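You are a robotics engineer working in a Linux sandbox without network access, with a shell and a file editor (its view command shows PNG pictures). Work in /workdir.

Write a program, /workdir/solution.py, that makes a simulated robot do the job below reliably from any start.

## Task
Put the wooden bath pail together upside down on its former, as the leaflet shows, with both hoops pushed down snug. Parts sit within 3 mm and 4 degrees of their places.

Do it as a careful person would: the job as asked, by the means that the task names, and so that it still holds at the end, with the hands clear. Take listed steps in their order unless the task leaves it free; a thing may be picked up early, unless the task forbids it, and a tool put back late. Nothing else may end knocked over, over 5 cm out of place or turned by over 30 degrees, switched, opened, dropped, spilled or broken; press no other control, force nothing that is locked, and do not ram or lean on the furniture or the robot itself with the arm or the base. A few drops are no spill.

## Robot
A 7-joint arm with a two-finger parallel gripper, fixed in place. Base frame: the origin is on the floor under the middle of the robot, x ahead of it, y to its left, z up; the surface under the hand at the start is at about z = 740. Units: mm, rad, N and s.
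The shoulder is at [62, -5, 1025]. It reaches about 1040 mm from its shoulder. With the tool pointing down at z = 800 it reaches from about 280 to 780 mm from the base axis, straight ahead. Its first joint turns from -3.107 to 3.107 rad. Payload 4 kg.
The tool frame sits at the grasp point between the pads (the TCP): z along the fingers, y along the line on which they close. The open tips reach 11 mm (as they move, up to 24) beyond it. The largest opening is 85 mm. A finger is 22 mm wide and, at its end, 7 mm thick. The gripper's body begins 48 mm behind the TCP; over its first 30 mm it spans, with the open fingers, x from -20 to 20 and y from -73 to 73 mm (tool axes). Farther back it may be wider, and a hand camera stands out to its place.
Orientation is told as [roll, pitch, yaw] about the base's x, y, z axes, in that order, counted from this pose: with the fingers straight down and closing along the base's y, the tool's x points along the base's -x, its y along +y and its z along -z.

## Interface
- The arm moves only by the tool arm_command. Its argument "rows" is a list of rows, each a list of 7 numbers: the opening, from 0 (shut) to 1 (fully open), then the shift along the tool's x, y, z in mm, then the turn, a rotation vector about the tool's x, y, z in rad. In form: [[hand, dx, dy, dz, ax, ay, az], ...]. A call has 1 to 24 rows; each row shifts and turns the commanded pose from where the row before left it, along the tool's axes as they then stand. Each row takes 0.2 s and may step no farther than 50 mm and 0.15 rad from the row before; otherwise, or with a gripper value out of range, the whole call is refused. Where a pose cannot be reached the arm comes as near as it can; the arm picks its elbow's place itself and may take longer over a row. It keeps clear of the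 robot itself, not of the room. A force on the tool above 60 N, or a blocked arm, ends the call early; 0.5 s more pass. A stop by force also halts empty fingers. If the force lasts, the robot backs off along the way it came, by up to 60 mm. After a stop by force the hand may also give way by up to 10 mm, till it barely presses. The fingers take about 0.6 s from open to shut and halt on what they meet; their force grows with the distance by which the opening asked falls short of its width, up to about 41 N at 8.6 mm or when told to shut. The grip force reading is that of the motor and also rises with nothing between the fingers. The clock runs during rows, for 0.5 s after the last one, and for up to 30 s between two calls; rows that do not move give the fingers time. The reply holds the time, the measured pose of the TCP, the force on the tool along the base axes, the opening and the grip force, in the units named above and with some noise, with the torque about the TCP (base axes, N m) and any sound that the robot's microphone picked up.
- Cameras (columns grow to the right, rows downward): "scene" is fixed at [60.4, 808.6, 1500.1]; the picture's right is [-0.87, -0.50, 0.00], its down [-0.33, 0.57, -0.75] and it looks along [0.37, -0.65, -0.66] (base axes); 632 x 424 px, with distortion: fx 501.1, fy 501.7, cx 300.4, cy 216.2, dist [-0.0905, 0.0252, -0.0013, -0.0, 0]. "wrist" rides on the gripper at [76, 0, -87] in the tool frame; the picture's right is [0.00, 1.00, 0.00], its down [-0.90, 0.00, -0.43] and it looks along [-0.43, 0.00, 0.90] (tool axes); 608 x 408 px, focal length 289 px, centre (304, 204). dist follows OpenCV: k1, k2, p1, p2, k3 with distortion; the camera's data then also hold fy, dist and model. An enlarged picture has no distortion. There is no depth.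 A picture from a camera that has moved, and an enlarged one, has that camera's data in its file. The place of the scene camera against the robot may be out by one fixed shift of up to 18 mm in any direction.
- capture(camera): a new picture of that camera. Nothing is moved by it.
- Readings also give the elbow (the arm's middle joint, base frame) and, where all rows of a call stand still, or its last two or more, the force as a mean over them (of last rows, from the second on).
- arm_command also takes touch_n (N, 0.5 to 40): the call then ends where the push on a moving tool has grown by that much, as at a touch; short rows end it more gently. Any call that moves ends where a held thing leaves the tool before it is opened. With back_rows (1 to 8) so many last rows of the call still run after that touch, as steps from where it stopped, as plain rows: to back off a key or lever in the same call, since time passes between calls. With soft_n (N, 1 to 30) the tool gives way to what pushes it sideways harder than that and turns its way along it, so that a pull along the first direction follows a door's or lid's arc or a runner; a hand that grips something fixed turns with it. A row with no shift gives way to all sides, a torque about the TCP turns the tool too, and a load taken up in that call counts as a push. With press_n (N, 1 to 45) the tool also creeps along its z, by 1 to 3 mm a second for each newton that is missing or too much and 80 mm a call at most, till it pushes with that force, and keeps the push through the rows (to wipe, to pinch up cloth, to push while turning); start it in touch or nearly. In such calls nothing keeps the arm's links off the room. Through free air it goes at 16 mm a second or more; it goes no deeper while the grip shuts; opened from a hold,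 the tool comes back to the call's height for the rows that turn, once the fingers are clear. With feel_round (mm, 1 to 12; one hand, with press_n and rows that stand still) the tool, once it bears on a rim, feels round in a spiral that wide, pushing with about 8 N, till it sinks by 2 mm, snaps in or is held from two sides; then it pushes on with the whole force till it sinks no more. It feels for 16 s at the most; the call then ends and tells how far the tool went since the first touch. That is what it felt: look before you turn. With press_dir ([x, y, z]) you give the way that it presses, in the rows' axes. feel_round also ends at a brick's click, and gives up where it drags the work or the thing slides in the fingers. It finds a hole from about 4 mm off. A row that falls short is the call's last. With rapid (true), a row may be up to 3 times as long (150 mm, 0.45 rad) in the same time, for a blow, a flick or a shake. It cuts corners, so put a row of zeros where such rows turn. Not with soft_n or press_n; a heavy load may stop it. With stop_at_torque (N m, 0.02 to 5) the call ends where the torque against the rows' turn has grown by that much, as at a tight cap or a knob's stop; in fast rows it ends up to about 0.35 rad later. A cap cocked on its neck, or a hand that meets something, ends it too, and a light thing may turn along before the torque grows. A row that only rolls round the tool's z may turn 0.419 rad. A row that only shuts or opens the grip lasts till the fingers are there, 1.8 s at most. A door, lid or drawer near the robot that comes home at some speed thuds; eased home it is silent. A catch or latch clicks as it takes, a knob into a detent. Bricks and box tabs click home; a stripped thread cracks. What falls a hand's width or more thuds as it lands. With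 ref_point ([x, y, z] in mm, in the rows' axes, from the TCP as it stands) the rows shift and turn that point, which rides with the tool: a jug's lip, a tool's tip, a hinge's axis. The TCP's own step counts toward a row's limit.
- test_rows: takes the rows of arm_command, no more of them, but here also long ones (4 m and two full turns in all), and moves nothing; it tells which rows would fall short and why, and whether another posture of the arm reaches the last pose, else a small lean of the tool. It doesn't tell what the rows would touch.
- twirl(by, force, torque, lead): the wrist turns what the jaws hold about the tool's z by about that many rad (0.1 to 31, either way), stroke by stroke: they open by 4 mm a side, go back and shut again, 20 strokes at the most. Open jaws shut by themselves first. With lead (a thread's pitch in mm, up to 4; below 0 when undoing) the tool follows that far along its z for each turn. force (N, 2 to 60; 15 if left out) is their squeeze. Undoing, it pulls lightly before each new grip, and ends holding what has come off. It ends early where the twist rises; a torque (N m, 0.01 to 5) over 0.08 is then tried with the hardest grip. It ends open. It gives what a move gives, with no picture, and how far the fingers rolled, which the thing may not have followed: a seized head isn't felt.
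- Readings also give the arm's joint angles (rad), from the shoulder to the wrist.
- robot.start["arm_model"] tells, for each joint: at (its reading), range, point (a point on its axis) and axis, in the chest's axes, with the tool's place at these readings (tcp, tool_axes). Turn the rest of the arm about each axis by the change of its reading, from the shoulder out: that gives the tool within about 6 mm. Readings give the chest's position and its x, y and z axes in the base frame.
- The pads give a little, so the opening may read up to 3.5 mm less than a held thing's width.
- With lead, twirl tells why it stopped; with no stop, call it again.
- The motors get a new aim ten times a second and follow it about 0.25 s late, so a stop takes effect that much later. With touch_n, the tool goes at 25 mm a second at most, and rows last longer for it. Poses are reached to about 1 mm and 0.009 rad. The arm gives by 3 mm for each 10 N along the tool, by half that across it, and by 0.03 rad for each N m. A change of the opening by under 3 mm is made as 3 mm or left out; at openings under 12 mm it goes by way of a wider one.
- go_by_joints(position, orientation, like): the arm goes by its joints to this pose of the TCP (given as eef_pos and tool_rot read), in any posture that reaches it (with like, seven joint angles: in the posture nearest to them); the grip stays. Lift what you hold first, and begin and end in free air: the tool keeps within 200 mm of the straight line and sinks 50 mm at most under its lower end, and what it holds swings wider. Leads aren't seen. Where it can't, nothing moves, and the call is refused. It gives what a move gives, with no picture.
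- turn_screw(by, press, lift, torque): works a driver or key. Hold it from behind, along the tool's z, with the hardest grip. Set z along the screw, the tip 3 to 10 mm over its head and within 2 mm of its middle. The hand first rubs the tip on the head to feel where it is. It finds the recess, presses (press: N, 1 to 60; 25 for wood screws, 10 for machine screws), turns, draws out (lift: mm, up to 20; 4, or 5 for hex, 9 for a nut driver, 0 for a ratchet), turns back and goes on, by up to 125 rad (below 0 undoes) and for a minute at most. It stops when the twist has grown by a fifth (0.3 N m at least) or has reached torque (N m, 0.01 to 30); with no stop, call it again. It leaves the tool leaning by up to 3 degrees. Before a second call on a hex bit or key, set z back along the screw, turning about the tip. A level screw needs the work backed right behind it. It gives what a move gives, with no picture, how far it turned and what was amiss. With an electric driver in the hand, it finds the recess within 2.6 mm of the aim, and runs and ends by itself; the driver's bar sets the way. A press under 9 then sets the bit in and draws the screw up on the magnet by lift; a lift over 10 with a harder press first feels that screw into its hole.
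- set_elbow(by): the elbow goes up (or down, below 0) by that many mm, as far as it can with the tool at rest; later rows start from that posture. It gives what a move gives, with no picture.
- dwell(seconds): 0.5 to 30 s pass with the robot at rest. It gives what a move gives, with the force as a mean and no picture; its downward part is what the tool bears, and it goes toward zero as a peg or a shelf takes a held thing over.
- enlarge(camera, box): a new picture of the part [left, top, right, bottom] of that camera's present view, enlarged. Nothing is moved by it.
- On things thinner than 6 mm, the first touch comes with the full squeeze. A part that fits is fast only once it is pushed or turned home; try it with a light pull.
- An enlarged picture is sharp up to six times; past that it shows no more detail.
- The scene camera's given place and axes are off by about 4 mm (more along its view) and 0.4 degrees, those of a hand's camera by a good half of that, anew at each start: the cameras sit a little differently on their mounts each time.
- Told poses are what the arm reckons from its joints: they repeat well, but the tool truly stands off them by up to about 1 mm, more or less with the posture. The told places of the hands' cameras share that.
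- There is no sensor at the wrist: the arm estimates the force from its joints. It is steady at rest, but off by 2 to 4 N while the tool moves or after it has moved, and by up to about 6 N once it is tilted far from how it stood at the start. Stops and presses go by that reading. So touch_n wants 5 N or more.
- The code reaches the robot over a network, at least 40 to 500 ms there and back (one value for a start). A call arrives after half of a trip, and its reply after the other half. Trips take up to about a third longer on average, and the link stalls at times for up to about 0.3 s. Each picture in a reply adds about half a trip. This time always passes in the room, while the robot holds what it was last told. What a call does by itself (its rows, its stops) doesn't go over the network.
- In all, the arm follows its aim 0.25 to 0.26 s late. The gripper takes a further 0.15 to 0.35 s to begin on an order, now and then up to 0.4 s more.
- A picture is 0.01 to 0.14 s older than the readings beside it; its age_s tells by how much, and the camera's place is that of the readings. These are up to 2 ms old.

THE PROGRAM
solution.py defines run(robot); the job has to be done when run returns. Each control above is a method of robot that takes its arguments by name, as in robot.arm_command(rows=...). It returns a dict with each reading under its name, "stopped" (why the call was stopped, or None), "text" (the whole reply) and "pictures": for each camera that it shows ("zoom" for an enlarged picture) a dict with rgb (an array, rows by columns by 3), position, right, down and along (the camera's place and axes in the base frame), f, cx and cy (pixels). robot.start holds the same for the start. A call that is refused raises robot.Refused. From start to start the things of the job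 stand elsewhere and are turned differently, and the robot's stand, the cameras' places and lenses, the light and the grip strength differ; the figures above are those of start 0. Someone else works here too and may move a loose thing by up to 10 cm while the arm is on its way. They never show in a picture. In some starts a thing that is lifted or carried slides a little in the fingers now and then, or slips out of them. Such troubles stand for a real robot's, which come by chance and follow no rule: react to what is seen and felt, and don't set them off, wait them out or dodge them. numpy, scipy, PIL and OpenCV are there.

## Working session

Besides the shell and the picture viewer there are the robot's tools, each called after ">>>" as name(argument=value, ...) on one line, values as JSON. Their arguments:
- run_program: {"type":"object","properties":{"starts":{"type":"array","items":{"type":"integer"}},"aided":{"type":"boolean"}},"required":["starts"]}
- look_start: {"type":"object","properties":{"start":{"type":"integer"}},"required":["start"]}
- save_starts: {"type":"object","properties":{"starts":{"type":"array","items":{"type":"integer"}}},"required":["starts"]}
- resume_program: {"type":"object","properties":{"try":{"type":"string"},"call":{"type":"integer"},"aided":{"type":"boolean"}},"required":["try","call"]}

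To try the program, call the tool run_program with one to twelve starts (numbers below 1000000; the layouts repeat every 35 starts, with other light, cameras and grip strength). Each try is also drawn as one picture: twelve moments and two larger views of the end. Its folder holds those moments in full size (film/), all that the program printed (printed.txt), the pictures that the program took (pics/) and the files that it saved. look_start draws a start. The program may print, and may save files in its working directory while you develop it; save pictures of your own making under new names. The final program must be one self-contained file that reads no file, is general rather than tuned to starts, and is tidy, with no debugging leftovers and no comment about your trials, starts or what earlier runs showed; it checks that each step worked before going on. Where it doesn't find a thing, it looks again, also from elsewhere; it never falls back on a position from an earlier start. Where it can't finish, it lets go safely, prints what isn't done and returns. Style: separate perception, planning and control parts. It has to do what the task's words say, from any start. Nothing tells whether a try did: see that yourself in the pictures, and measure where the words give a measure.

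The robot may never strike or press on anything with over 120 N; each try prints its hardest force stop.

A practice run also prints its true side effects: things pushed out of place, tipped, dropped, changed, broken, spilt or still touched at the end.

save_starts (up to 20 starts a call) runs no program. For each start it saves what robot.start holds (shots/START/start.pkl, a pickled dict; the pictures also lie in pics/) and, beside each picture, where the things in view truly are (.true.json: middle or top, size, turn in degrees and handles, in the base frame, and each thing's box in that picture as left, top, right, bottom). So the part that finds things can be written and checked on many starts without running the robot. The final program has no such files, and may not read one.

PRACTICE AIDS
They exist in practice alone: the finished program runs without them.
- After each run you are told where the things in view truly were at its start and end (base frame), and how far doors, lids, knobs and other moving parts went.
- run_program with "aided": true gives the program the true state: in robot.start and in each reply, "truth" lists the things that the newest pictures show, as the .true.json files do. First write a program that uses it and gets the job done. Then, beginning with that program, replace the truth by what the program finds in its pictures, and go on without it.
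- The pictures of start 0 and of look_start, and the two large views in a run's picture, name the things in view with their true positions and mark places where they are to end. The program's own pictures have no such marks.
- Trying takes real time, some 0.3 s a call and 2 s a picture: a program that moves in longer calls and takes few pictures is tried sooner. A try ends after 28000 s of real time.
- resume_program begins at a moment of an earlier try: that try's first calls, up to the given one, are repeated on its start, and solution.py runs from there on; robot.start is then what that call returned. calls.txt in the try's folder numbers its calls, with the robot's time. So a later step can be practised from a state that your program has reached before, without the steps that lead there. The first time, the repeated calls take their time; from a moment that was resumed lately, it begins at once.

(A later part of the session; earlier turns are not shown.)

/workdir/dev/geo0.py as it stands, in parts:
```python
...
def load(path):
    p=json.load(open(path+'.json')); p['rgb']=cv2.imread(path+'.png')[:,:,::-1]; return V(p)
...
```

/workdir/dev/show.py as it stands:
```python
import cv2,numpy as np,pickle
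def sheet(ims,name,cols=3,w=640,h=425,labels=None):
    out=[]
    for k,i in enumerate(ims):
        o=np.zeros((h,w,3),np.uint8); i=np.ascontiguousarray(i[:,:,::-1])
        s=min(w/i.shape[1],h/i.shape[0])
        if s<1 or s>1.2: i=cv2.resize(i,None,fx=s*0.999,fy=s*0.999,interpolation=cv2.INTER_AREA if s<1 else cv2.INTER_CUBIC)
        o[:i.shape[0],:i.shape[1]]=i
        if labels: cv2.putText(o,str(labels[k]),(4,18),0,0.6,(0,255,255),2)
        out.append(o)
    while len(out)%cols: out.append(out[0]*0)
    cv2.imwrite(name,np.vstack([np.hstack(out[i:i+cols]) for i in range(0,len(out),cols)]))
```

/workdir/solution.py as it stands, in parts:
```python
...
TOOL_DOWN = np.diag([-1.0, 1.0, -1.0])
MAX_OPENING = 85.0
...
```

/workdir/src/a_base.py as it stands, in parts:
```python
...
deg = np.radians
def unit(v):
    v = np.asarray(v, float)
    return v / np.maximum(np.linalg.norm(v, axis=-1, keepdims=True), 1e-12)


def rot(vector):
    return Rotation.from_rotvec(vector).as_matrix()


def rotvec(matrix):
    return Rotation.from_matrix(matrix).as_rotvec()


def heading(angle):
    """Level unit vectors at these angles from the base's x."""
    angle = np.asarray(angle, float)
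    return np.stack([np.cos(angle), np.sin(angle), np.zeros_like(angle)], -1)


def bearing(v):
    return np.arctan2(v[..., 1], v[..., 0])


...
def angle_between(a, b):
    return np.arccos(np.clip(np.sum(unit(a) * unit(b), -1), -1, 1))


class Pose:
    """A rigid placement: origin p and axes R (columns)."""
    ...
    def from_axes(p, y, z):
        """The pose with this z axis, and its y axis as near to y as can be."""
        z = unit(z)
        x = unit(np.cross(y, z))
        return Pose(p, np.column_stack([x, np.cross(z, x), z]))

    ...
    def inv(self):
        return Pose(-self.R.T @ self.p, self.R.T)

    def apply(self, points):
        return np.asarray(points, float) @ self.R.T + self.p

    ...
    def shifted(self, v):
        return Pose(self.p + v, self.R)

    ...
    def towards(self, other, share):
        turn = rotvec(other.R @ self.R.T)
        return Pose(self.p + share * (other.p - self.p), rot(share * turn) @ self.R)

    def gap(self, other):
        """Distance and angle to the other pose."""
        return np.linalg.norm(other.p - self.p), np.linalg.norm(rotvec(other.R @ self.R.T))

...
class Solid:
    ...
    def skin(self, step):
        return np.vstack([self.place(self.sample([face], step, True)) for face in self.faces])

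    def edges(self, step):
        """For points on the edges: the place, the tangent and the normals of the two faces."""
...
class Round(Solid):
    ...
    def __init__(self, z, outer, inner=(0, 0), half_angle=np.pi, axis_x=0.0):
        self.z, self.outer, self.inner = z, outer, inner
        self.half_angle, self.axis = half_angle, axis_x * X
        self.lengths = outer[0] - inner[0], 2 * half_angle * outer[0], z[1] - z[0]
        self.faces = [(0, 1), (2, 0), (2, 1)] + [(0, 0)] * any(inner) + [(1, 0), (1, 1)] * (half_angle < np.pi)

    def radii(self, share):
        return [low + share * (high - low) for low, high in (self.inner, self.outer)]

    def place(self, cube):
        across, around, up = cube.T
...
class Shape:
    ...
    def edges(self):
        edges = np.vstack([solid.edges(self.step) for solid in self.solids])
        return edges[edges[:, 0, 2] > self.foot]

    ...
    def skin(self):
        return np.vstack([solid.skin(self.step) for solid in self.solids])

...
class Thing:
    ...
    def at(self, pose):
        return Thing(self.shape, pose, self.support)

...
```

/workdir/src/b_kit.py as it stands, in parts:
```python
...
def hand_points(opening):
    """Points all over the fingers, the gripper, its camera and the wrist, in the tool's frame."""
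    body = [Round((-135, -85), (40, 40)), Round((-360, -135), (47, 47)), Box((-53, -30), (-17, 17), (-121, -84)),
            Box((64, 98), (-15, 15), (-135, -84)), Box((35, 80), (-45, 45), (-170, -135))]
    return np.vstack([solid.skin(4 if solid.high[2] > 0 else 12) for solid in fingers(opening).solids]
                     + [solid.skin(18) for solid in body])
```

```bash
cd /workdir && python3 - <<'E'
s=open('/workdir/src/a_base.py').read()
s=s.replace('''        self.faces = [(0, 1), (2, 0), (2, 1)] + [(0, 0)] * any(inner) + [(1, 0), (1, 1)] * (half_angle < np.pi)
''','''        self.faces = [(0, 1), (2, 0), (2, 1)]
        if any(inner):
            self.faces.append((0, 0))
        if half_angle < np.pi:
            self.faces += [(1, 0), (1, 1)]
''')
open('/workdir/src/a_base.py','w').write(s)
E
cat > src/c_see.py <<'E'


# =============================================================================================
# Perception: pictures
# =============================================================================================

class Camera:
    """The wrist camera: where it is told to sit on the tool, and by how much it truly sits otherwise."""

    def __init__(self, picture, tool):
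        self.told = tool.inv() @ self.told_pose(picture)
        self.error = Pose()
        self.focal, self.centre = picture["f"], np.array([picture["cx"], picture["cy"]])
        self.size = np.array(picture["rgb"].shape[1::-1])

    @staticmethod
    def told_pose(picture):
        return Pose.from_axes(picture["position"], picture["down"], picture["along"])

    def box_around(self, points, tool):
        """The part of the picture to enlarge so as to see these points."""
        local = (tool @ self.told @ self.error).local(points)
        pixels = local[:, :2] / np.maximum(local[:, 2:], 20) * self.focal + self.centre
        low, high = np.clip([pixels.min(0) - 8, pixels.max(0) + 8], 0, self.size)
        half = self.size / 2 * np.clip(((high - low) / self.size).max(), 0.2, 1)
        middle = np.clip((low + high) / 2, half, self.size - half)
        return [int(round(edge)) for edge in (*(middle - half), *(middle + half))]
E
cat > src/e_kin.py <<'E'


# =============================================================================================
# Planning: the arm
# =============================================================================================

class Kinematics:
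    """The arm's chain from the robot's own model; all methods take many postures at once."""

    def __init__(self, start):
        model = start["arm_model"]
        chest = Pose(start["chest position"], np.array(start["chest axes"]).T)
        self.at = np.array(model["at"])
        self.low, self.high = np.array(model["range"]).T
        self.points = chest.apply(model["point"])
        self.axes = unit(np.array(model["axis"]) @ chest.R.T)
        self.tool = chest @ Pose(model["tcp"], rot(rotvec(np.array(model["tool_axes"]).T)))
        self.cross = np.array([np.cross(np.eye(3), a) for a in self.axes])
        tip, turn, points, _ = self.forward(np.zeros((1, 7)))
        self.upright = turn[0]
        self.shoulder = np.array([*points[0, 0, :2], points[0, 1, 2]])
        self.upper_arm, self.forearm = np.diff(points[0, [1, 3, 5], 2])
        self.hand = tip[0, 2] - points[0, 5, 2]

    def forward(self, q):
        """Tool positions and axes, and each joint's point and axis."""
        turn = np.tile(np.eye(3), (len(q), 1, 1))
        shift = np.zeros((len(q), 3))
        points, axes = np.empty((2, len(q), 7, 3))
        for j in range(7):
            points[:, j] = turn @ self.points[j] + shift
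            axes[:, j] = turn @ self.axes[j]
            a = (q[:, j] - self.at[j])[:, None, None]
            K = self.cross[j]
            turn = turn @ (np.eye(3) + np.sin(a) * K + (1 - np.cos(a)) * (K @ K))
            shift = points[:, j] - turn @ self.points[j]
        return turn @ self.tool.p + shift, turn @ self.tool.R, points, axes

    def seeds(self, p, R):
        """Elbow-up postures close to the poses, with the wrist's first joint near its middle."""
        wrist = p - self.hand * R[:, :, 2] - self.shoulder
        a, b = self.upper_arm, self.forearm
        reach = np.clip(np.linalg.norm(wrist, axis=1), abs(a - b) + 1, a + b - 1)
        q = np.zeros((len(p), 7))
        q[:, 0] = bearing(wrist)
        q[:, 3] = np.arccos((reach ** 2 - a ** 2 - b ** 2) / (2 * a * b))
        q[:, 1] = (np.arctan2(np.hypot(wrist[:, 0], wrist[:, 1]), wrist[:, 2])
                   - np.arctan2(b * np.sin(q[:, 3]), a + b * np.cos(q[:, 3])))
        arm = Rotation.from_euler("ZY", np.column_stack([q[:, 0], q[:, 1] + q[:, 3]])).as_matrix()
        M = arm.transpose(0, 2, 1) @ R @ self.upright.T
        sign = np.where(M[:, 0, 2] < -1.5 * np.abs(M[:, 1, 2]), -1.0, 1.0)
        q[:, 4] = -np.arctan2(sign * M[:, 1, 2], sign * M[:, 0, 2])
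        q[:, 5] = sign * np.arccos(np.clip(M[:, 2, 2], -1, 1))
        q[:, 6] = -np.arctan2(sign * M[:, 2, 1], -sign * M[:, 2, 0])
        return q

    def solve(self, p, R, q, rounds=8):
        """Postures near q that reach the poses, and whether they do so with room to spare."""
        room = np.array([0.2, 0.15, 0.2, 0.16, 0.2, 0.06, 0.15])
        ease = np.array([1, 1, 0.4, 1, 1, 1, 1])[:, None]
        q = np.clip(q, self.low + room, self.high - room)
        for _ in range(rounds):
            tip, turn, points, axes = self.forward(q)
            error = np.hstack([(p - tip) / 300, rotvec(R @ turn.transpose(0, 2, 1))])
            J = np.concatenate([np.cross(axes, tip[:, None] - points) / 300, axes], 2)
            normal = J.transpose(0, 2, 1) @ (ease * J) + 3e-4 * np.eye(6)
            step = (ease * J @ np.linalg.solve(normal, error[:, :, None]))[:, :, 0]
            step /= np.maximum(1, np.abs(step).max(1, keepdims=True) / 0.4)
            q = np.clip(q + step, self.low + room, self.high - room)
        return q, np.linalg.norm(error, axis=1) < 0.003

    def follow(self, paths):
        """Postures along each of many equally long lists of poses, and which lists can be followed."""
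        good = np.ones(len(paths), bool)
        track = []
        for poses in zip(*paths):
            p, R = np.array([a.p for a in poses]), np.array([a.R for a in poses])
            q, reached = self.solve(p, R, track[-1] if track else self.seeds(p, R))
            good &= reached
            track.append(q)
        return np.stack(track, 1), good

    def swing(self, start, end, joints, end_joints, body, floor):
        """Poses from start to end as the joints turn evenly, raised to keep the body above the floor."""
        share = np.linspace(0, 1, 41)
        p, R, _, _ = self.forward(joints + share[:, None] * (end_joints - joints))
        first, last = (Pose(p[k], R[k]).inv() @ pose for k, pose in ((0, start), (-1, end)))
        poses = [Pose(*model) @ first.towards(last, s) for *model, s in zip(p, R, share)]
        lowest = np.array([pose.apply(body)[:, 2].min() for pose in poses])
        level = np.minimum(floor, np.minimum(lowest[0] + 1000 * share, lowest[-1] + 1000 * (1 - share)))
        return [pose.shifted(Z * lift) for pose, lift in zip(poses, np.maximum(level - lowest, 0))]


def turning_time(joints, others):
    """About how long the arm takes from one posture to the others."""
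    return (np.abs(others - joints) * [2.6, 2.6, 1.5, 2.2, 1.4, 1.8, 1.4]).max(-1)


def plan_looks(kin, camera, joints, target, distance, count, seen_from=(), steep=deg(28)):
    """Tool poses and postures that show the target from well-spread sides, in a handy order."""
    sight = Pose(-distance * unit([0, -0.12, 1])).inv()
    aimed = (camera.told @ sight @ Pose(R=rot(0.12 * X))).inv()
    ways = [-Z] + [np.sin(lean) * heading(side) - np.cos(lean) * Z
                   for lean in (0.5 * steep, steep, 1.45 * steep) for side in deg(np.arange(0, 360, 30))]
    options = [(way, Pose.from_axes(target, heading(roll), way) @ aimed)
               for way in ways for roll in deg(np.arange(0, 360, 30))]
    options = [(way, tool) for way, tool in options if tool.z[2] < -0.8 and tool.p[2] > target[2] + 30]
    track, good = kin.follow([[tool] for _, tool in options])
    ways, upright = np.array([way for way, _ in options]), np.array([-tool.z[2] for _, tool in options])
    chosen, seen_from = [], list(seen_from)
    for _ in range(count if good.any() else 0):
        spread = np.min([angle_between(ways, way) for way in seen_from] + [np.full(len(ways), 1.5 * steep)], 0)
        merit = (12 * spread - 8 * np.maximum(angle_between(ways, -Z) - steep, 0) + 4 * upright
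                 - 0.6 * turning_time(joints, track[:, 0]))
        best = np.argmax(np.where(good, merit, -np.inf))
        joints = track[best, 0]
        seen_from.append(ways[best])
        chosen.append((options[best][1], joints))
    return chosen
E
cat > src/g_arm.py <<'E'


# =============================================================================================
# Control
# =============================================================================================

ROW_TIME, ROWS_PER_CALL = 0.2, 24
FAST, STEADY, SLOW = 240.0, 110.0, 35.0     # mm/s


class Arm:
    """Moves the tool by poses in the base frame and keeps track of the commanded pose."""

    def __init__(self, robot):
        self.robot = robot
        self.reading = robot.start
        self.kin = Kinematics(robot.start)
        self.aim = self.pose
        self.opening = float(min(self.width, MAX_OPENING))

    @property
    def pose(self):
        turn = Rotation.from_euler("xyz", self.reading["tool_rot"]).as_matrix()
        return Pose(self.reading["eef_pos"], turn @ TOOL_DOWN)

    width = property(lambda self: self.reading["grip_width"])
    force = property(lambda self: np.array(self.reading["contact_force"]))
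    joints = property(lambda self: np.array(self.reading["joint angles"]))

    def send(self, poses, **options):
        """Runs one row to each pose. Returns why the motion stopped early, or None."""
        for first in range(0, len(poses), ROWS_PER_CALL):
            rows, aim = [], self.aim
            for pose in poses[first:first + ROWS_PER_CALL]:
                step = aim.inv() @ pose
                rows.append([self.opening / MAX_OPENING, *map(float, step.p), *map(float, rotvec(step.R))])
                aim = pose
            self.reading = self.robot.arm_command(rows=rows, **options)
            stopped = self.reading["stopped"]
            distance, angle = aim.gap(self.pose)
            if not stopped and (distance > 12 or angle > 0.08):
                stopped = "fell short"
            self.aim = self.pose if stopped else aim
            if stopped:
                return stopped
        return None

    def move(self, *legs, **options):
        """Runs legs one after another; each is a speed followed by the poses to go through."""
        rows, start = [], self.aim
        for speed, *targets in legs:
            poses = [start, *targets]
            gaps = np.array([a.gap(b) for a, b in zip(poses, targets)])
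            lengths = np.max(gaps / [ROW_TIME * speed, min(0.14, speed / 800)], 1) + 1e-6
            marks = np.r_[0, np.cumsum(lengths)]
            for mark in np.linspace(0, marks[-1], int(np.ceil(marks[-1])) + 1)[1:]:
                k = min(np.searchsorted(marks, mark), len(targets)) - 1
                rows.append(poses[k].towards(poses[k + 1], (mark - marks[k]) / lengths[k]))
            start = poses[-1]
        return self.send(rows, **options)

    def grip(self, opening, wait=3):
        """Sets the jaws' opening and gives them time. Returns why that was cut short, or None."""
        self.opening = float(np.clip(opening, 0, MAX_OPENING))
        return self.send([self.aim] * wait)

    def go_by_joints(self, target, joints):
        orientation = Rotation.from_matrix(target.R @ TOOL_DOWN.T).as_euler("xyz")
        try:
            self.reading = self.robot.go_by_joints(
                position=target.p.tolist(), orientation=orientation.tolist(), like=joints.tolist())
        except self.robot.Refused:
            return "refused"
        self.aim = self.pose if self.reading["stopped"] else target
        return self.reading["stopped"]
E
cat > dev/d1.py <<'E'

import pickle
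def run(robot):
    a=Arm(robot); cam=Camera(robot.start['pictures']['wrist'],a.pose); a.opening=85.; out=[]; T={}
    def note(r):
        for t in r.get('truth') or []: T[(t['name'],tuple(np.round(np.array(t['centre'])/8)))]=t
    def C(n): return np.array([t for t in T.values() if n in t['name']][0]['centre'],float)
    note(robot.start); worst=[0,0,0]
    def look(tag,target,radius,height,dist,count,**kw):
        pts=np.vstack([target+radius*heading(np.arange(12)*np.pi/6)+Z*h for h in height])
        for tool,q in plan_looks(a.kin,cam,a.joints,np.array(target,float),dist,count,**kw):
            st=a.move((FAST,*a.kin.swing(a.aim,tool,a.joints,q,hand_points(85),880)[1:]))
            g=a.aim.gap(a.pose); dq=np.abs(a.joints-q).max()
            worst[:]=np.maximum(worst,[*g,dq])
            if st: print(tag,st,tool.p.round(),q.round(2),a.joints,a.reading['text'][:200])
            box=cam.box_around(pts,a.pose)
            r=robot.enlarge(camera='wrist',box=box) if box[2]-box[0]<560 else robot.capture(camera='wrist'); note(r)
            p=dict(r['pictures'].get('zoom') or r['pictures']['wrist']); p['rgb']=cv2.imencode('.png',p['rgb'])[1]
            out.append(dict(tag=tag,pic=p,p=a.pose.p,R=a.pose.R,w=a.width,t=a.reading['t'],q=a.joints,plan=q))
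    spots=[[560,320,750],[560,-170,750]]
    if a.pose.p[1]<80: spots.reverse()
    for s in spots: look('over',np.array(s,float),330,[0],480,2,steep=deg(16))
    F=C('former'); look('former',F+Z*30,112,[-55,20],290,4)
    look('disc',C('bottom'),90,[0],290,2); look('broad',C('broad'),105,[0],290,2)
    S=np.array([t['centre'] for t in T.values() if 'stave' in t['name']],float); mid=(S.max(0)+S.min(0))/2; mid[2]=800
    look('rack',mid,np.linalg.norm((S-mid)[:,:2],axis=1).max()+60,[-50,46],400,4,steep=deg(22))
    look('thin',C('thin'),105,[0],290,2)
    L=[]
    for t in list(T.values()):
        if 'stave' in t['name'] and t['tilt']>10 and all(np.linalg.norm(np.array(t['centre'])-l)>70 for l in L): L.append(np.array(t['centre'],float))
    for l in L: look('loose',l,90,[0,20],290,3)
    print('t',a.reading['t'],len(out),np.round(worst,3))
    pickle.dump(dict(views=out,truth=list(T.values()),told=(cam.told.p,cam.told.R)),open('d1.pkl','wb'))
E
cat > build.sh <<'E'
#!/bin/bash
cd /workdir; cat src/*.py "$@" > solution.py
E
./build.sh dev/d1.py; cat > dev/t1.py <<'E'
import sys,time,pickle
exec(open('/workdir/solution.py').read())
for s in (FORMER,BOTTOM,STAVE,THIN_HOOP,RACK): print(s.name,s.edges.shape,s.skin.shape,np.round(s.bounds,1).tolist())
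print(hand_points(30).shape)
class R: start=pickle.load(open('/workdir/shots/0/start.pkl','rb'))
a=Arm(R); cam=Camera(R.start['pictures']['wrist'],a.pose)
for tg,d,n,st in (([560,320,750],480,2,16),([470,60,819],290,4,28),([670,60,819],290,4,28),([787,404,750],290,3,28),([524,613,750],290,3,28)):
    t=time.time(); q0=a.joints
    for tool,q in plan_looks(a.kin,cam,a.joints,np.array(tg,float),d,n,steep=deg(st)):
        c=tool@cam.told; l=c.local(tg); print(tool.p.round(),tool.z.round(2),unit(tg-c.p).round(2),(l[:2]/l[2]*289).round(),q.round(1),turning_time(q0,q).round(1)); q0=q
    print(time.time()-t)
E
python3 dev/t1.py
```

```text
former (263, 4, 3) (7312, 3) [[-104.9, -104.9, -18.0], [104.9, 104.9, 80.0]]
bottom (154, 4, 3) (2418, 3) [[-73.2, -73.2, 0.0], [73.2, 73.2, 10.0]]
stave (148, 4, 3) (866, 3) [[-10.6, -27.5, -50.0], [10.6, 27.5, 50.0]]
thin hoop (384, 4, 3) (970, 3) [[-91.0, -91.0, 0.0], [91.0, 91.0, 12.0]]
rack (510, 4, 3) (2404, 3) [[-160.0, -165.0, -6.0], [160.0, 165.0, 30.0]]
(2548, 3)
[ 494.  297. 1119.] [-0.    0.16 -0.99] [ 0.28 -0.   -0.96] [  0. -35.] [ 0.5  0.5  0.   1.  -0.1  1.6  2.1] 0.5
[ 604.  250. 1116.] [-0.11  0.38 -0.92] [-0.12  0.07 -0.99] [ -0. -35.] [ 0.2  0.7 -0.   0.6 -0.4  1.8  1.2] 1.2
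0.03796052932739258
[ 486.   77. 1005.] [-0.16 -0.05 -0.99] [ 0.12 -0.21 -0.97] [ -0. -35.] [0.2 0.5 0.  1.4 0.  1.4 2.4] 0.5
[474. -37. 980.] [ 0.05  0.55 -0.84] [-0.24  0.41 -0.88] [  0. -35.] [-0.5  0.4  0.   1.7 -0.6  1.3  1.2] 1.8
[544. 103. 987.] [-0.33 -0.19 -0.93] [-0.56 -0.33 -0.76] [ -0. -35.] [0.3 0.8 0.  1.  0.1 1.8 0.3] 1.9
[396.  17. 987.] [ 0.33  0.19 -0.93] [ 0.56  0.33 -0.76] [ -0. -35.] [-0.2 -0.1  0.   2.2 -0.4  0.7 -2.2] 3.4
0.035088300704956055
[ 630.   83. 1001.] [ 0.14 -0.08 -0.99] [ 0.41 -0.23 -0.88] [  0. -35.] [ 0.2  0.6 -0.   1.2  0.1  1.2  2.4] 0.5
[686.  -1. 996.] [-0.04  0.39 -0.92] [-0.21  0.12 -0.97] [  0. -35.] [-0.2  0.9  0.   0.6 -0.4  1.7  1.2] 1.7
[ 693.  100. 1001.] [-0.08 -0.14 -0.99] [-0.23 -0.41 -0.88] [ -0. -35.] [0.2 1.1 0.  0.2 0.1 1.9 0.9] 1.0
[601.  -6. 981.] [ 0.38  0.27 -0.88] [ 0.33  0.56 -0.76] [  0. -35.] [-0.2  0.4 -0.   1.7 -0.5  0.8 -1. ] 3.3
0.033935546875
[719. 364. 921.] [ 0.32  0.28 -0.91] [ 0.47 -0.   -0.88] [ -0. -35.] [ 0.5  0.9 -0.   1.  -0.2  0.9  1.7] 1.1
[770. 343. 927.] [ 0.16  0.36 -0.92] [-0.12  0.21 -0.97] [ -0. -35.] [ 0.3  1.2 -0.   0.3 -0.3  1.4  0.2] 2.2
[726. 420. 927.] [ 0.39 -0.04 -0.92] [ 0.12 -0.21 -0.97] [  0. -35.] [ 0.7  1.1 -0.   0.4  0.3  1.3 -0.1] 0.9
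0.03373456001281738
[491. 565. 929.] [ 0.09  0.25 -0.96] [ 0.41  0.23 -0.88] [ -0. -35.] [ 0.9  0.9 -0.   0.9 -0.1  1.1  2.3] 1.3
[576. 531. 911.] [-0.23  0.5  -0.84] [-0.41  0.23 -0.88] [  0. -35.] [ 0.6  1.1 -0.   0.5 -0.6  1.4  0.5] 2.5
[479. 613. 932.] [ 0.28  0.07 -0.96] [ 0.12 -0.21 -0.97] [  0. -35.] [ 1.1  1.  -0.   0.5  0.2  1.3 -0. ] 1.3
0.033234357833862305
```

>>> run_program(starts=[3,5,9,25], aided=true)

```text
start 3: the program ran to its end; ended at 63 s after 48 calls; force stops 0; side effects: none; picture: runs/014_start3/film.png
truly, at the start (base frame, mm): pail former middle [552.0, 113.0, 789.0], turned 82.0 degrees; pail bottom middle [472.0, -145.0, 791.0], turned -89.0 degrees; pail stave middle [419.0, 536.0, 796.0], turned 180.0 degrees; pail stave middle [419.0, 473.0, 796.0], turned 180.0 degrees; pail stave middle [419.0, 410.0, 796.0], turned 180.0 degrees; pail stave middle [419.0, 347.0, 796.0], turned 180.0 degrees; pail stave middle [419.0, 284.0, 796.0], turned 180.0 degrees; pail stave middle [561.0, 562.0, 752.0], turned -39.0 degrees; pail stave middle [479.0, 473.0, 796.0], turned 180.0 degrees; pail stave middle [556.0, 484.0, 758.0], turned -103.0 degrees; pail stave middle [479.0, 347.0, 796.0], turned 180.0 degrees; pail stave middle [479.0, 284.0, 796.0], turned 180.0 degrees; thin copper hoop middle [621.0, 370.0, 752.0], turned -90.0 degrees; broad copper hoop middle [657.0, -160.0, 756.0], turned 7.0 degrees; hoop board middle [558.0, -189.0, 763.0], turned -89.0 degrees
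truly, at the end (base frame, mm): pail former middle [552.0, 113.0, 789.0], turned 82.0 degrees; pail bottom middle [472.0, -145.0, 791.0], turned -89.0 degrees; pail stave middle [419.0, 536.0, 796.0], turned 180.0 degrees; pail stave middle [419.0, 473.0, 796.0], turned 180.0 degrees; pail stave middle [419.0, 410.0, 796.0], turned 180.0 degrees; pail stave middle [419.0, 347.0, 796.0], turned 180.0 degrees; pail stave middle [419.0, 284.0, 796.0], turned 180.0 degrees; pail stave middle [561.0, 562.0, 752.0], turned -39.0 degrees; pail stave middle [479.0, 473.0, 796.0], turned 180.0 degrees; pail stave middle [556.0, 484.0, 758.0], turned -103.0 degrees; pail stave middle [479.0, 347.0, 796.0], turned 180.0 degrees; pail stave middle [479.0, 284.0, 796.0], turned 180.0 degrees; thin copper hoop middle [621.0, 370.0, 752.0], turned -90.0 degrees; broad copper hoop middle [657.0, -160.0, 756.0], turned 7.0 degrees; stave rack middle [555.0, 410.0, 758.0], turned -90.0 degrees
t 62.9 24 [1.784 0.01  0.688]

start 5: the program ran to its end; ended at 67 s after 48 calls; force stops 0; side effects: none; picture: runs/014_start5/film.png
truly, at the start (base frame, mm): pail former middle [566.0, -4.0, 789.0], turned -91.0 degrees; pail bottom middle [485.0, -218.0, 791.0], turned -91.0 degrees; pail stave middle [419.0, 436.0, 796.0], turned -180.0 degrees; pail stave middle [419.0, 373.0, 796.0], turned -180.0 degrees; pail stave middle [419.0, 310.0, 796.0], turned -180.0 degrees; pail stave middle [419.0, 247.0, 796.0], turned -180.0 degrees; pail stave middle [419.0, 184.0, 796.0], turned -180.0 degrees; pail stave middle [564.0, 434.0, 762.0], turned 114.0 degrees; pail stave middle [479.0, 373.0, 796.0], turned -180.0 degrees; pail stave middle [479.0,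 310.0, 796.0], turned -180.0 degrees; pail stave middle [544.0, 402.0, 752.0], turned -119.0 degrees; pail stave middle [582.0, 187.0, 763.0], turned -112.0 degrees; thin copper hoop middle [621.0, 270.0, 752.0], turned -90.0 degrees; broad copper hoop middle [662.0, -364.0, 756.0], turned 16.0 degrees; hoop board middle [570.0, -265.0, 763.0], turned -91.0 degrees
truly, at the end (base frame, mm): pail former middle [566.0, -4.0, 789.0], turned -91.0 degrees; pail bottom middle [485.0, -218.0, 791.0], turned -91.0 degrees; pail stave middle [419.0, 436.0, 796.0], turned -180.0 degrees; pail stave middle [419.0, 373.0, 796.0], turned -180.0 degrees; pail stave middle [419.0, 310.0, 796.0], turned -180.0 degrees; pail stave middle [419.0, 247.0, 796.0], turned -180.0 degrees; pail stave middle [419.0, 184.0, 796.0], turned -180.0 degrees; pail stave middle [564.0, 434.0, 762.0], turned 114.0 degrees; pail stave middle [479.0, 373.0, 796.0], turned -180.0 degrees; pail stave middle [479.0, 310.0, 796.0], turned -180.0 degrees; pail stave middle [544.0, 402.0, 752.0], turned -119.0 degrees; pail stave middle [582.0, 187.0, 763.0], turned -112.0 degrees; thin copper hoop middle [621.0, 270.0, 752.0], turned -90.0 degrees; broad copper hoop middle [662.0, -364.0, 756.0], turned 16.0 degrees; stave rack middle [555.0, 310.0, 758.0], turned -90.0 degrees; bath pail leaflet middle [908.0, 73.0, 873.0], turned -95.0 degrees
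t 67.3 24 [1.763 0.007 0.743]

start 9: the program ran to its end; ended at 84 s after 54 calls; force stops 0; side effects: none; picture: runs/014_start9/film.png
truly, at the start (base frame, mm): pail former middle [460.0, -41.0, 789.0], turned 101.0 degrees; pail bottom middle [434.0, -299.0, 791.0], turned -88.0 degrees; pail stave middle [347.0, 391.0, 796.0], turned -176.0 degrees; pail stave middle [506.0, 310.0, 760.0], turned 154.0 degrees; pail stave middle [358.0, 228.0, 796.0], turned -178.0 degrees; pail stave middle [500.0, 405.0, 752.0], turned 114.0 degrees; pail stave middle [365.0, 140.0, 796.0], turned -176.0 degrees; pail stave middle [407.0, 395.0, 796.0], turned -176.0 degrees; pail stave middle [412.0, 333.0, 796.0], turned -176.0 degrees; pail stave middle [416.0, 270.0, 796.0], turned -176.0 degrees; pail stave middle [479.0, 203.0, 752.0], turned -94.0 degrees; pail stave middle [425.0, 144.0, 796.0], turned -176.0 degrees; thin copper hoop middle [606.0, 259.0, 752.0], turned 8.0 degrees; broad copper hoop middle [584.0, -316.0, 756.0], turned -103.0 degrees; hoop board middle [520.0, -341.0, 763.0], turned -88.0 degrees
truly, at the end (base frame, mm): pail former middle [460.0, -41.0, 789.0], turned 101.0 degrees; pail bottom middle [434.0, -299.0, 791.0], turned -88.0 degrees; pail stave middle [347.0, 391.0, 796.0], turned -176.0 degrees; pail stave middle [506.0, 310.0, 760.0], turned 154.0 degrees; pail stave middle [358.0, 228.0, 796.0], turned -178.0 degrees; pail stave middle [500.0, 405.0, 752.0], turned 114.0 degrees; pail stave middle [365.0, 140.0, 796.0], turned -176.0 degrees; pail stave middle [407.0, 395.0, 796.0], turned -176.0 degrees; pail stave middle [412.0, 333.0, 796.0], turned -176.0 degrees; pail stave middle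 [416.0, 270.0, 796.0], turned -176.0 degrees; pail stave middle [479.0, 203.0, 752.0], turned -94.0 degrees; pail stave middle [425.0, 144.0, 796.0], turned -176.0 degrees; thin copper hoop middle [606.0, 259.0, 752.0], turned 8.0 degrees; broad copper hoop middle [584.0, -316.0, 756.0], turned -103.0 degrees; stave rack middle [492.0, 275.0, 758.0], turned -86.0 degrees
t 83.6 27 [1.916 0.009 1.427]

start 25: the program ran to its end; ended at 67 s after 48 calls; force stops 0; side effects: none; picture: runs/014_start25/film.png
truly, at the start (base frame, mm): pail former middle [573.0, 57.0, 789.0], turned -90.0 degrees; pail bottom middle [512.0, -176.0, 791.0], turned -106.0 degrees; pail stave middle [439.0, 514.0, 790.0], turned 8.0 degrees; pail stave middle [434.0, 426.0, 796.0], turned -178.0 degrees; pail stave middle [436.0, 363.0, 796.0], turned -178.0 degrees; pail stave middle [438.0, 300.0, 796.0], turned -178.0 degrees; pail stave middle [440.0, 237.0, 796.0], turned -178.0 degrees; pail stave middle [567.0, 513.0, 752.0], turned -98.0 degrees; pail stave middle [494.0, 428.0, 796.0], turned -178.0 degrees; pail stave middle [496.0, 365.0, 796.0], turned -178.0 degrees; pail stave middle [498.0, 302.0, 796.0], turned -178.0 degrees; pail stave middle [500.0, 239.0, 796.0], turned -178.0 degrees; thin copper hoop middle [674.0, 316.0, 752.0], turned 23.0 degrees; broad copper hoop middle [655.0, -225.0, 756.0], turned 96.0 degrees; stave rack middle [572.0, 367.0, 758.0], turned -88.0 degrees
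truly, at the end (base frame, mm): pail former middle [573.0, 57.0, 789.0], turned -90.0 degrees; pail bottom middle [512.0, -176.0, 791.0], turned -106.0 degrees; pail stave middle [439.0, 514.0, 790.0], turned 8.0 degrees; pail stave middle [434.0, 426.0, 796.0], turned -178.0 degrees; pail stave middle [436.0, 363.0, 796.0], turned -178.0 degrees; pail stave middle [438.0, 300.0, 796.0], turned -178.0 degrees; pail stave middle [440.0, 237.0, 796.0], turned -178.0 degrees; pail stave middle [567.0, 513.0, 752.0], turned -98.0 degrees; pail stave middle [494.0, 428.0, 796.0], turned -178.0 degrees; pail stave middle [496.0, 365.0, 796.0], turned -178.0 degrees; pail stave middle [498.0, 302.0, 796.0], turned -178.0 degrees; pail stave middle [500.0, 239.0, 796.0], turned -178.0 degrees; thin copper hoop middle [674.0, 316.0, 752.0], turned 23.0 degrees; broad copper hoop middle [655.0, -225.0, 756.0], turned 96.0 degrees; stave rack middle [572.0, 367.0, 758.0], turned -88.0 degrees; blue shorts middle [1019.0, 496.0, 774.0], its own corners (two of the hem, then the upper outer ends) [[973.0, 506.0, 741.0], [982.0, 377.0, 741.0], [1086.0, 378.0, 745.0], [1112.0, 526.0, 742.0]], the middle of its top edge [1039.0, 420.0, 741.0], 18% lying open
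t 66.9 24 [1.832 0.007 0.691]
```

```bash
ls /workdir/runs
```

```text
002_start1
004_start0
005_start0
006_start0
007_start0
008_start0
009_start0
010_start0
011_start0
012_start0
013_start0
014_start25
014_start3
014_start5
014_start9
```

```bash
cd /workdir && cat > dev/ds.py <<'E'
import sys,glob,pickle,time; sys.path.insert(0,'/workdir/dev')
from show import *
exec(''.join(open(f).read() for f in sorted(glob.glob('/workdir/src/*.py'))))
np.set_printoptions(suppress=True,linewidth=170,precision=2)
def raw(start,name='d1.pkl'):
    d=pickle.load(open(sorted(glob.glob(f'/workdir/runs/*_start{start}/{name}'))[-1],'rb'))
    for v in d['views']: v['pic']['rgb']=cv2.imdecode(v['pic']['rgb'],1)
    return d
E
python3 - <<'E'
exec(open('/workdir/dev/ds.py').read())
d=raw(5); sheet([v['pic']['rgb'] for v in d['views']],'/workdir/v/a.png',4,480,320,[v['tag'] for v in d['views']])
for s in (5,9):
  for v in raw(s)['views']: print(v['tag'],v['t'],v['q'].round(1),(v['q']-v['plan']).round(1))
E
```

```text
over 1.4 [ 0.1  0.3  0.4  1.3  0.   1.5 -2.3] [ 0.3  0.   0.4  0.  -0.1 -0.   0.1]
over 3.7 [ 0.   0.8  0.2  0.6  0.2  1.9 -1.3] [ 0.1  0.   0.2  0.  -0.2 -0.   0.1]
over 7.0 [ 0.4  0.5 -0.1  0.9  0.   1.5 -1. ] [-0.   0.  -0.1 -0.   0.1  0.  -0. ]
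over 9.5 [ 0.8  0.7 -0.2  0.7  0.4  1.7 -0.3] [-0.1  0.  -0.2 -0.   0.2  0.  -0.1]
former 12.7 [ 0.1  0.6 -0.2  1.3  0.4  1.4  0.1] [-0.1  0.  -0.2 -0.   0.1  0.  -0.1]
former 16.6 [-0.1  0.6  0.1  1.1 -0.2  1.5 -0.8] [ 0.  -0.   0.1  0.  -0.  -0.   0. ]
former 19.0 [ 0.3  0.2  0.3  1.8 -0.   0.8 -2. ] [ 0.3  0.   0.3  0.  -0.1 -0.   0.1]
former 21.5 [ 0.4  0.4  0.2  1.6  0.3  1.1 -1.4] [ 0.1  0.   0.2  0.  -0.1 -0.   0.1]
disc 23.2 [ 0.1  0.4  0.3  1.6  0.3  1.1 -1. ] [ 0.2  0.   0.3  0.  -0.1 -0.   0.1]
disc 26.7 [-0.3  0.4  0.5  1.7 -0.4  1.1 -1.7] [ 0.3  0.   0.5  0.  -0.2  0.1  0.2]
broad 28.4 [-0.3  0.7  0.5  1.3 -0.4  1.  -1.8] [ 0.3  0.   0.5  0.  -0.4  0.   0.3]
broad 31.6 [-0.3  1.1  0.3  0.4  0.   1.6 -0.6] [ 0.  -0.   0.3  0.  -0.3 -0.   0.1]
rack 35.1 [ 0.3  0.5 -0.1  1.  -0.1  1.5 -0.4] [-0.  -0.  -0.1  0.   0.1 -0.  -0. ]
rack 37.5 [ 0.8  0.6 -0.2  0.9  0.3  1.6  0.1] [-0.1  0.  -0.2 -0.   0.1  0.  -0.1]
rack 40.1 [-0.   0.1 -0.7  1.7 -0.   1.   1.5] [-0.6  0.  -0.7 -0.   0.1 -0.  -0.1]
rack 41.8 [ 0.   0.4 -0.5  1.3 -0.1  1.3  1.1] [-0.3  0.1 -0.5 -0.   0.2 -0.  -0.2]
thin 44.3 [ 0.3  0.8 -0.2  1.   0.1  1.3  0.5] [-0.1  0.  -0.2 -0.   0.2  0.  -0.1]
thin 48.2 [ 0.2  0.5 -0.   1.7 -0.4  0.6 -0.5] [-0.  0. -0. -0.  0. -0. -0.]
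loose 50.6 [ 0.3  0.7 -0.2  1.4 -0.3  0.8 -0.3] [-0.1  0.  -0.2 -0.   0.1 -0.  -0.1]
loose 53.2 [ 0.8  0.7 -0.1  1.3  0.3  1.   0.1] [-0.1  0.  -0.1 -0.   0.1  0.  -0.1]
loose 57.8 [ 0.3  0.6 -0.7  1.6  0.8  0.8  2.3] [-0.5  0.1 -0.7 -0.   0.6  0.2 -0.5]
loose 59.7 [ 0.   0.8 -0.7  1.1  0.5  1.4  2.5] [-0.3  0.1 -0.7 -0.   0.5  0.1 -0.3]
loose 64.4 [ 0.   1.1 -0.3  0.4 -0.   1.9  0.8] [-0.1  0.  -0.3 -0.   0.3 -0.  -0.1]
loose 67.3 [ 0.6  1.  -0.2  0.8  0.4  1.7  0.9] [-0.1  0.  -0.2 -0.   0.1  0.  -0.1]
over 1.1 [-0.1  0.4  0.5  1.1 -0.2  1.7 -2.6] [ 0.3  0.   0.5  0.  -0.2  0.   0.1]
over 4.3 [ 0.   0.8  0.2  0.6  0.2  1.9 -1.3] [ 0.1  0.   0.2  0.  -0.2 -0.   0.1]
over 7.8 [ 0.4  0.5 -0.1  0.9  0.1  1.5 -1. ] [-0.1  0.  -0.1 -0.   0.1  0.  -0. ]
over 11.1 [ 0.8  0.7 -0.2  0.7  0.4  1.7 -0.3] [-0.1  0.  -0.2 -0.   0.2  0.  -0.1]
former 14.1 [-0.1  0.4 -0.3  1.5  0.3  1.3  0.8] [-0.2  0.  -0.3 -0.   0.1  0.  -0.1]
former 17.6 [-0.5  0.3 -0.   1.6 -0.3  1.2  0. ] [-0.  0. -0. -0.  0. -0. -0.]
former 21.0 [-0.2 -0.2 -0.1  2.3  0.1  0.6 -1.5] [-0.1  0.  -0.1 -0.  -0.   0.   0. ]
former 22.9 [ 0.   0.2 -0.3  1.9  0.4  1.  -1.5] [-0.2  0.  -0.3 -0.   0.   0.  -0. ]
disc 25.0 [-0.4  0.4 -0.1  1.8  0.5  1.  -1. ] [-0.1  0.  -0.1 -0.   0.   0.  -0. ]
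disc 28.5 [-0.8  0.4  0.1  1.6 -0.2  1.1 -1.6] [ 0.1 -0.   0.1  0.  -0.1  0.   0.1]
broad 31.2 [-0.7  0.5  0.   1.5 -0.2  0.8 -1.3] [ 0.  0.  0. -0. -0.  0.  0.]
broad 34.0 [-0.2  0.7  0.   1.2  0.4  1.2 -0.9] [ 0.  0.  0. -0. -0.  0.  0.]
rack 37.9 [-0.   0.4 -0.5  1.3  0.   1.4 -0.5] [-0.4  0.1 -0.5 -0.   0.2 -0.  -0.2]
rack 41.1 [ 0.4  0.6 -0.8  1.   0.5  1.7  0.5] [-0.4  0.1 -0.8 -0.   0.4  0.1 -0.3]
rack 43.8 [-0.5  0.3 -1.4  1.7  0.3  1.2  1.7] [-1.2  0.2 -1.4 -0.   0.3  0.  -0.3]
rack 45.9 [-0.3  0.6 -1.1  1.3  0.2  1.5  1.4] [-0.6  0.2 -1.1 -0.   0.5 -0.  -0.4]
thin 48.6 [-0.1  0.9 -1.   1.1  0.6  1.4  1.9] [-0.4  0.2 -1.  -0.   0.8  0.1 -0.5]
thin 52.7 [ 0.2  1.1 -0.5  0.4  0.2  1.8  0.1] [-0.1  0.  -0.5 -0.   0.5  0.  -0.1]
loose 54.4 [ 0.3  1.  -0.6  0.7  0.3  1.7  0.4] [-0.2  0.1 -0.6 -0.   0.5  0.  -0.2]
loose 57.7 [ 0.3  0.7 -0.9  1.4  0.7  1.3  1.3] [-0.5  0.2 -0.9 -0.   0.6  0.2 -0.4]
loose 62.9 [-0.3  0.4 -0.7  2.2 -0.4  0.2 -0. ] [-0.5  0.1 -0.7 -0.   0.7 -0.2 -0.7]
loose 66.4 [ 0.6  0.7  0.   1.1 -0.2  1.3 -1.6] [ 0.  0.  0. -0. -0.  0.  0.]
loose 69.9 [ 1.   0.6 -0.1  1.5  0.5  0.9 -0.8] [-0.1  0.  -0.1 -0.   0.1  0.  -0.1]
loose 72.7 [ 0.7  1.1 -0.3  0.3  0.2  1.9 -0.2] [-0.   0.  -0.3 -0.   0.2  0.  -0. ]
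loose 75.4 [ 0.5  0.8 -0.   1.   0.1  1.6 -1. ] [-0.  0. -0. -0.  0.  0. -0.]
loose 78.7 [ 0.5  0.3  0.3  1.9 -0.3  0.8 -2.2] [ 0.2  0.   0.3  0.  -0.1  0.   0.1]
loose 83.6 [ 1.   0.4 -0.1  2.   0.9  0.9 -1.1] [-0.1  0.  -0.1 -0.   0.   0.  -0. ]
```

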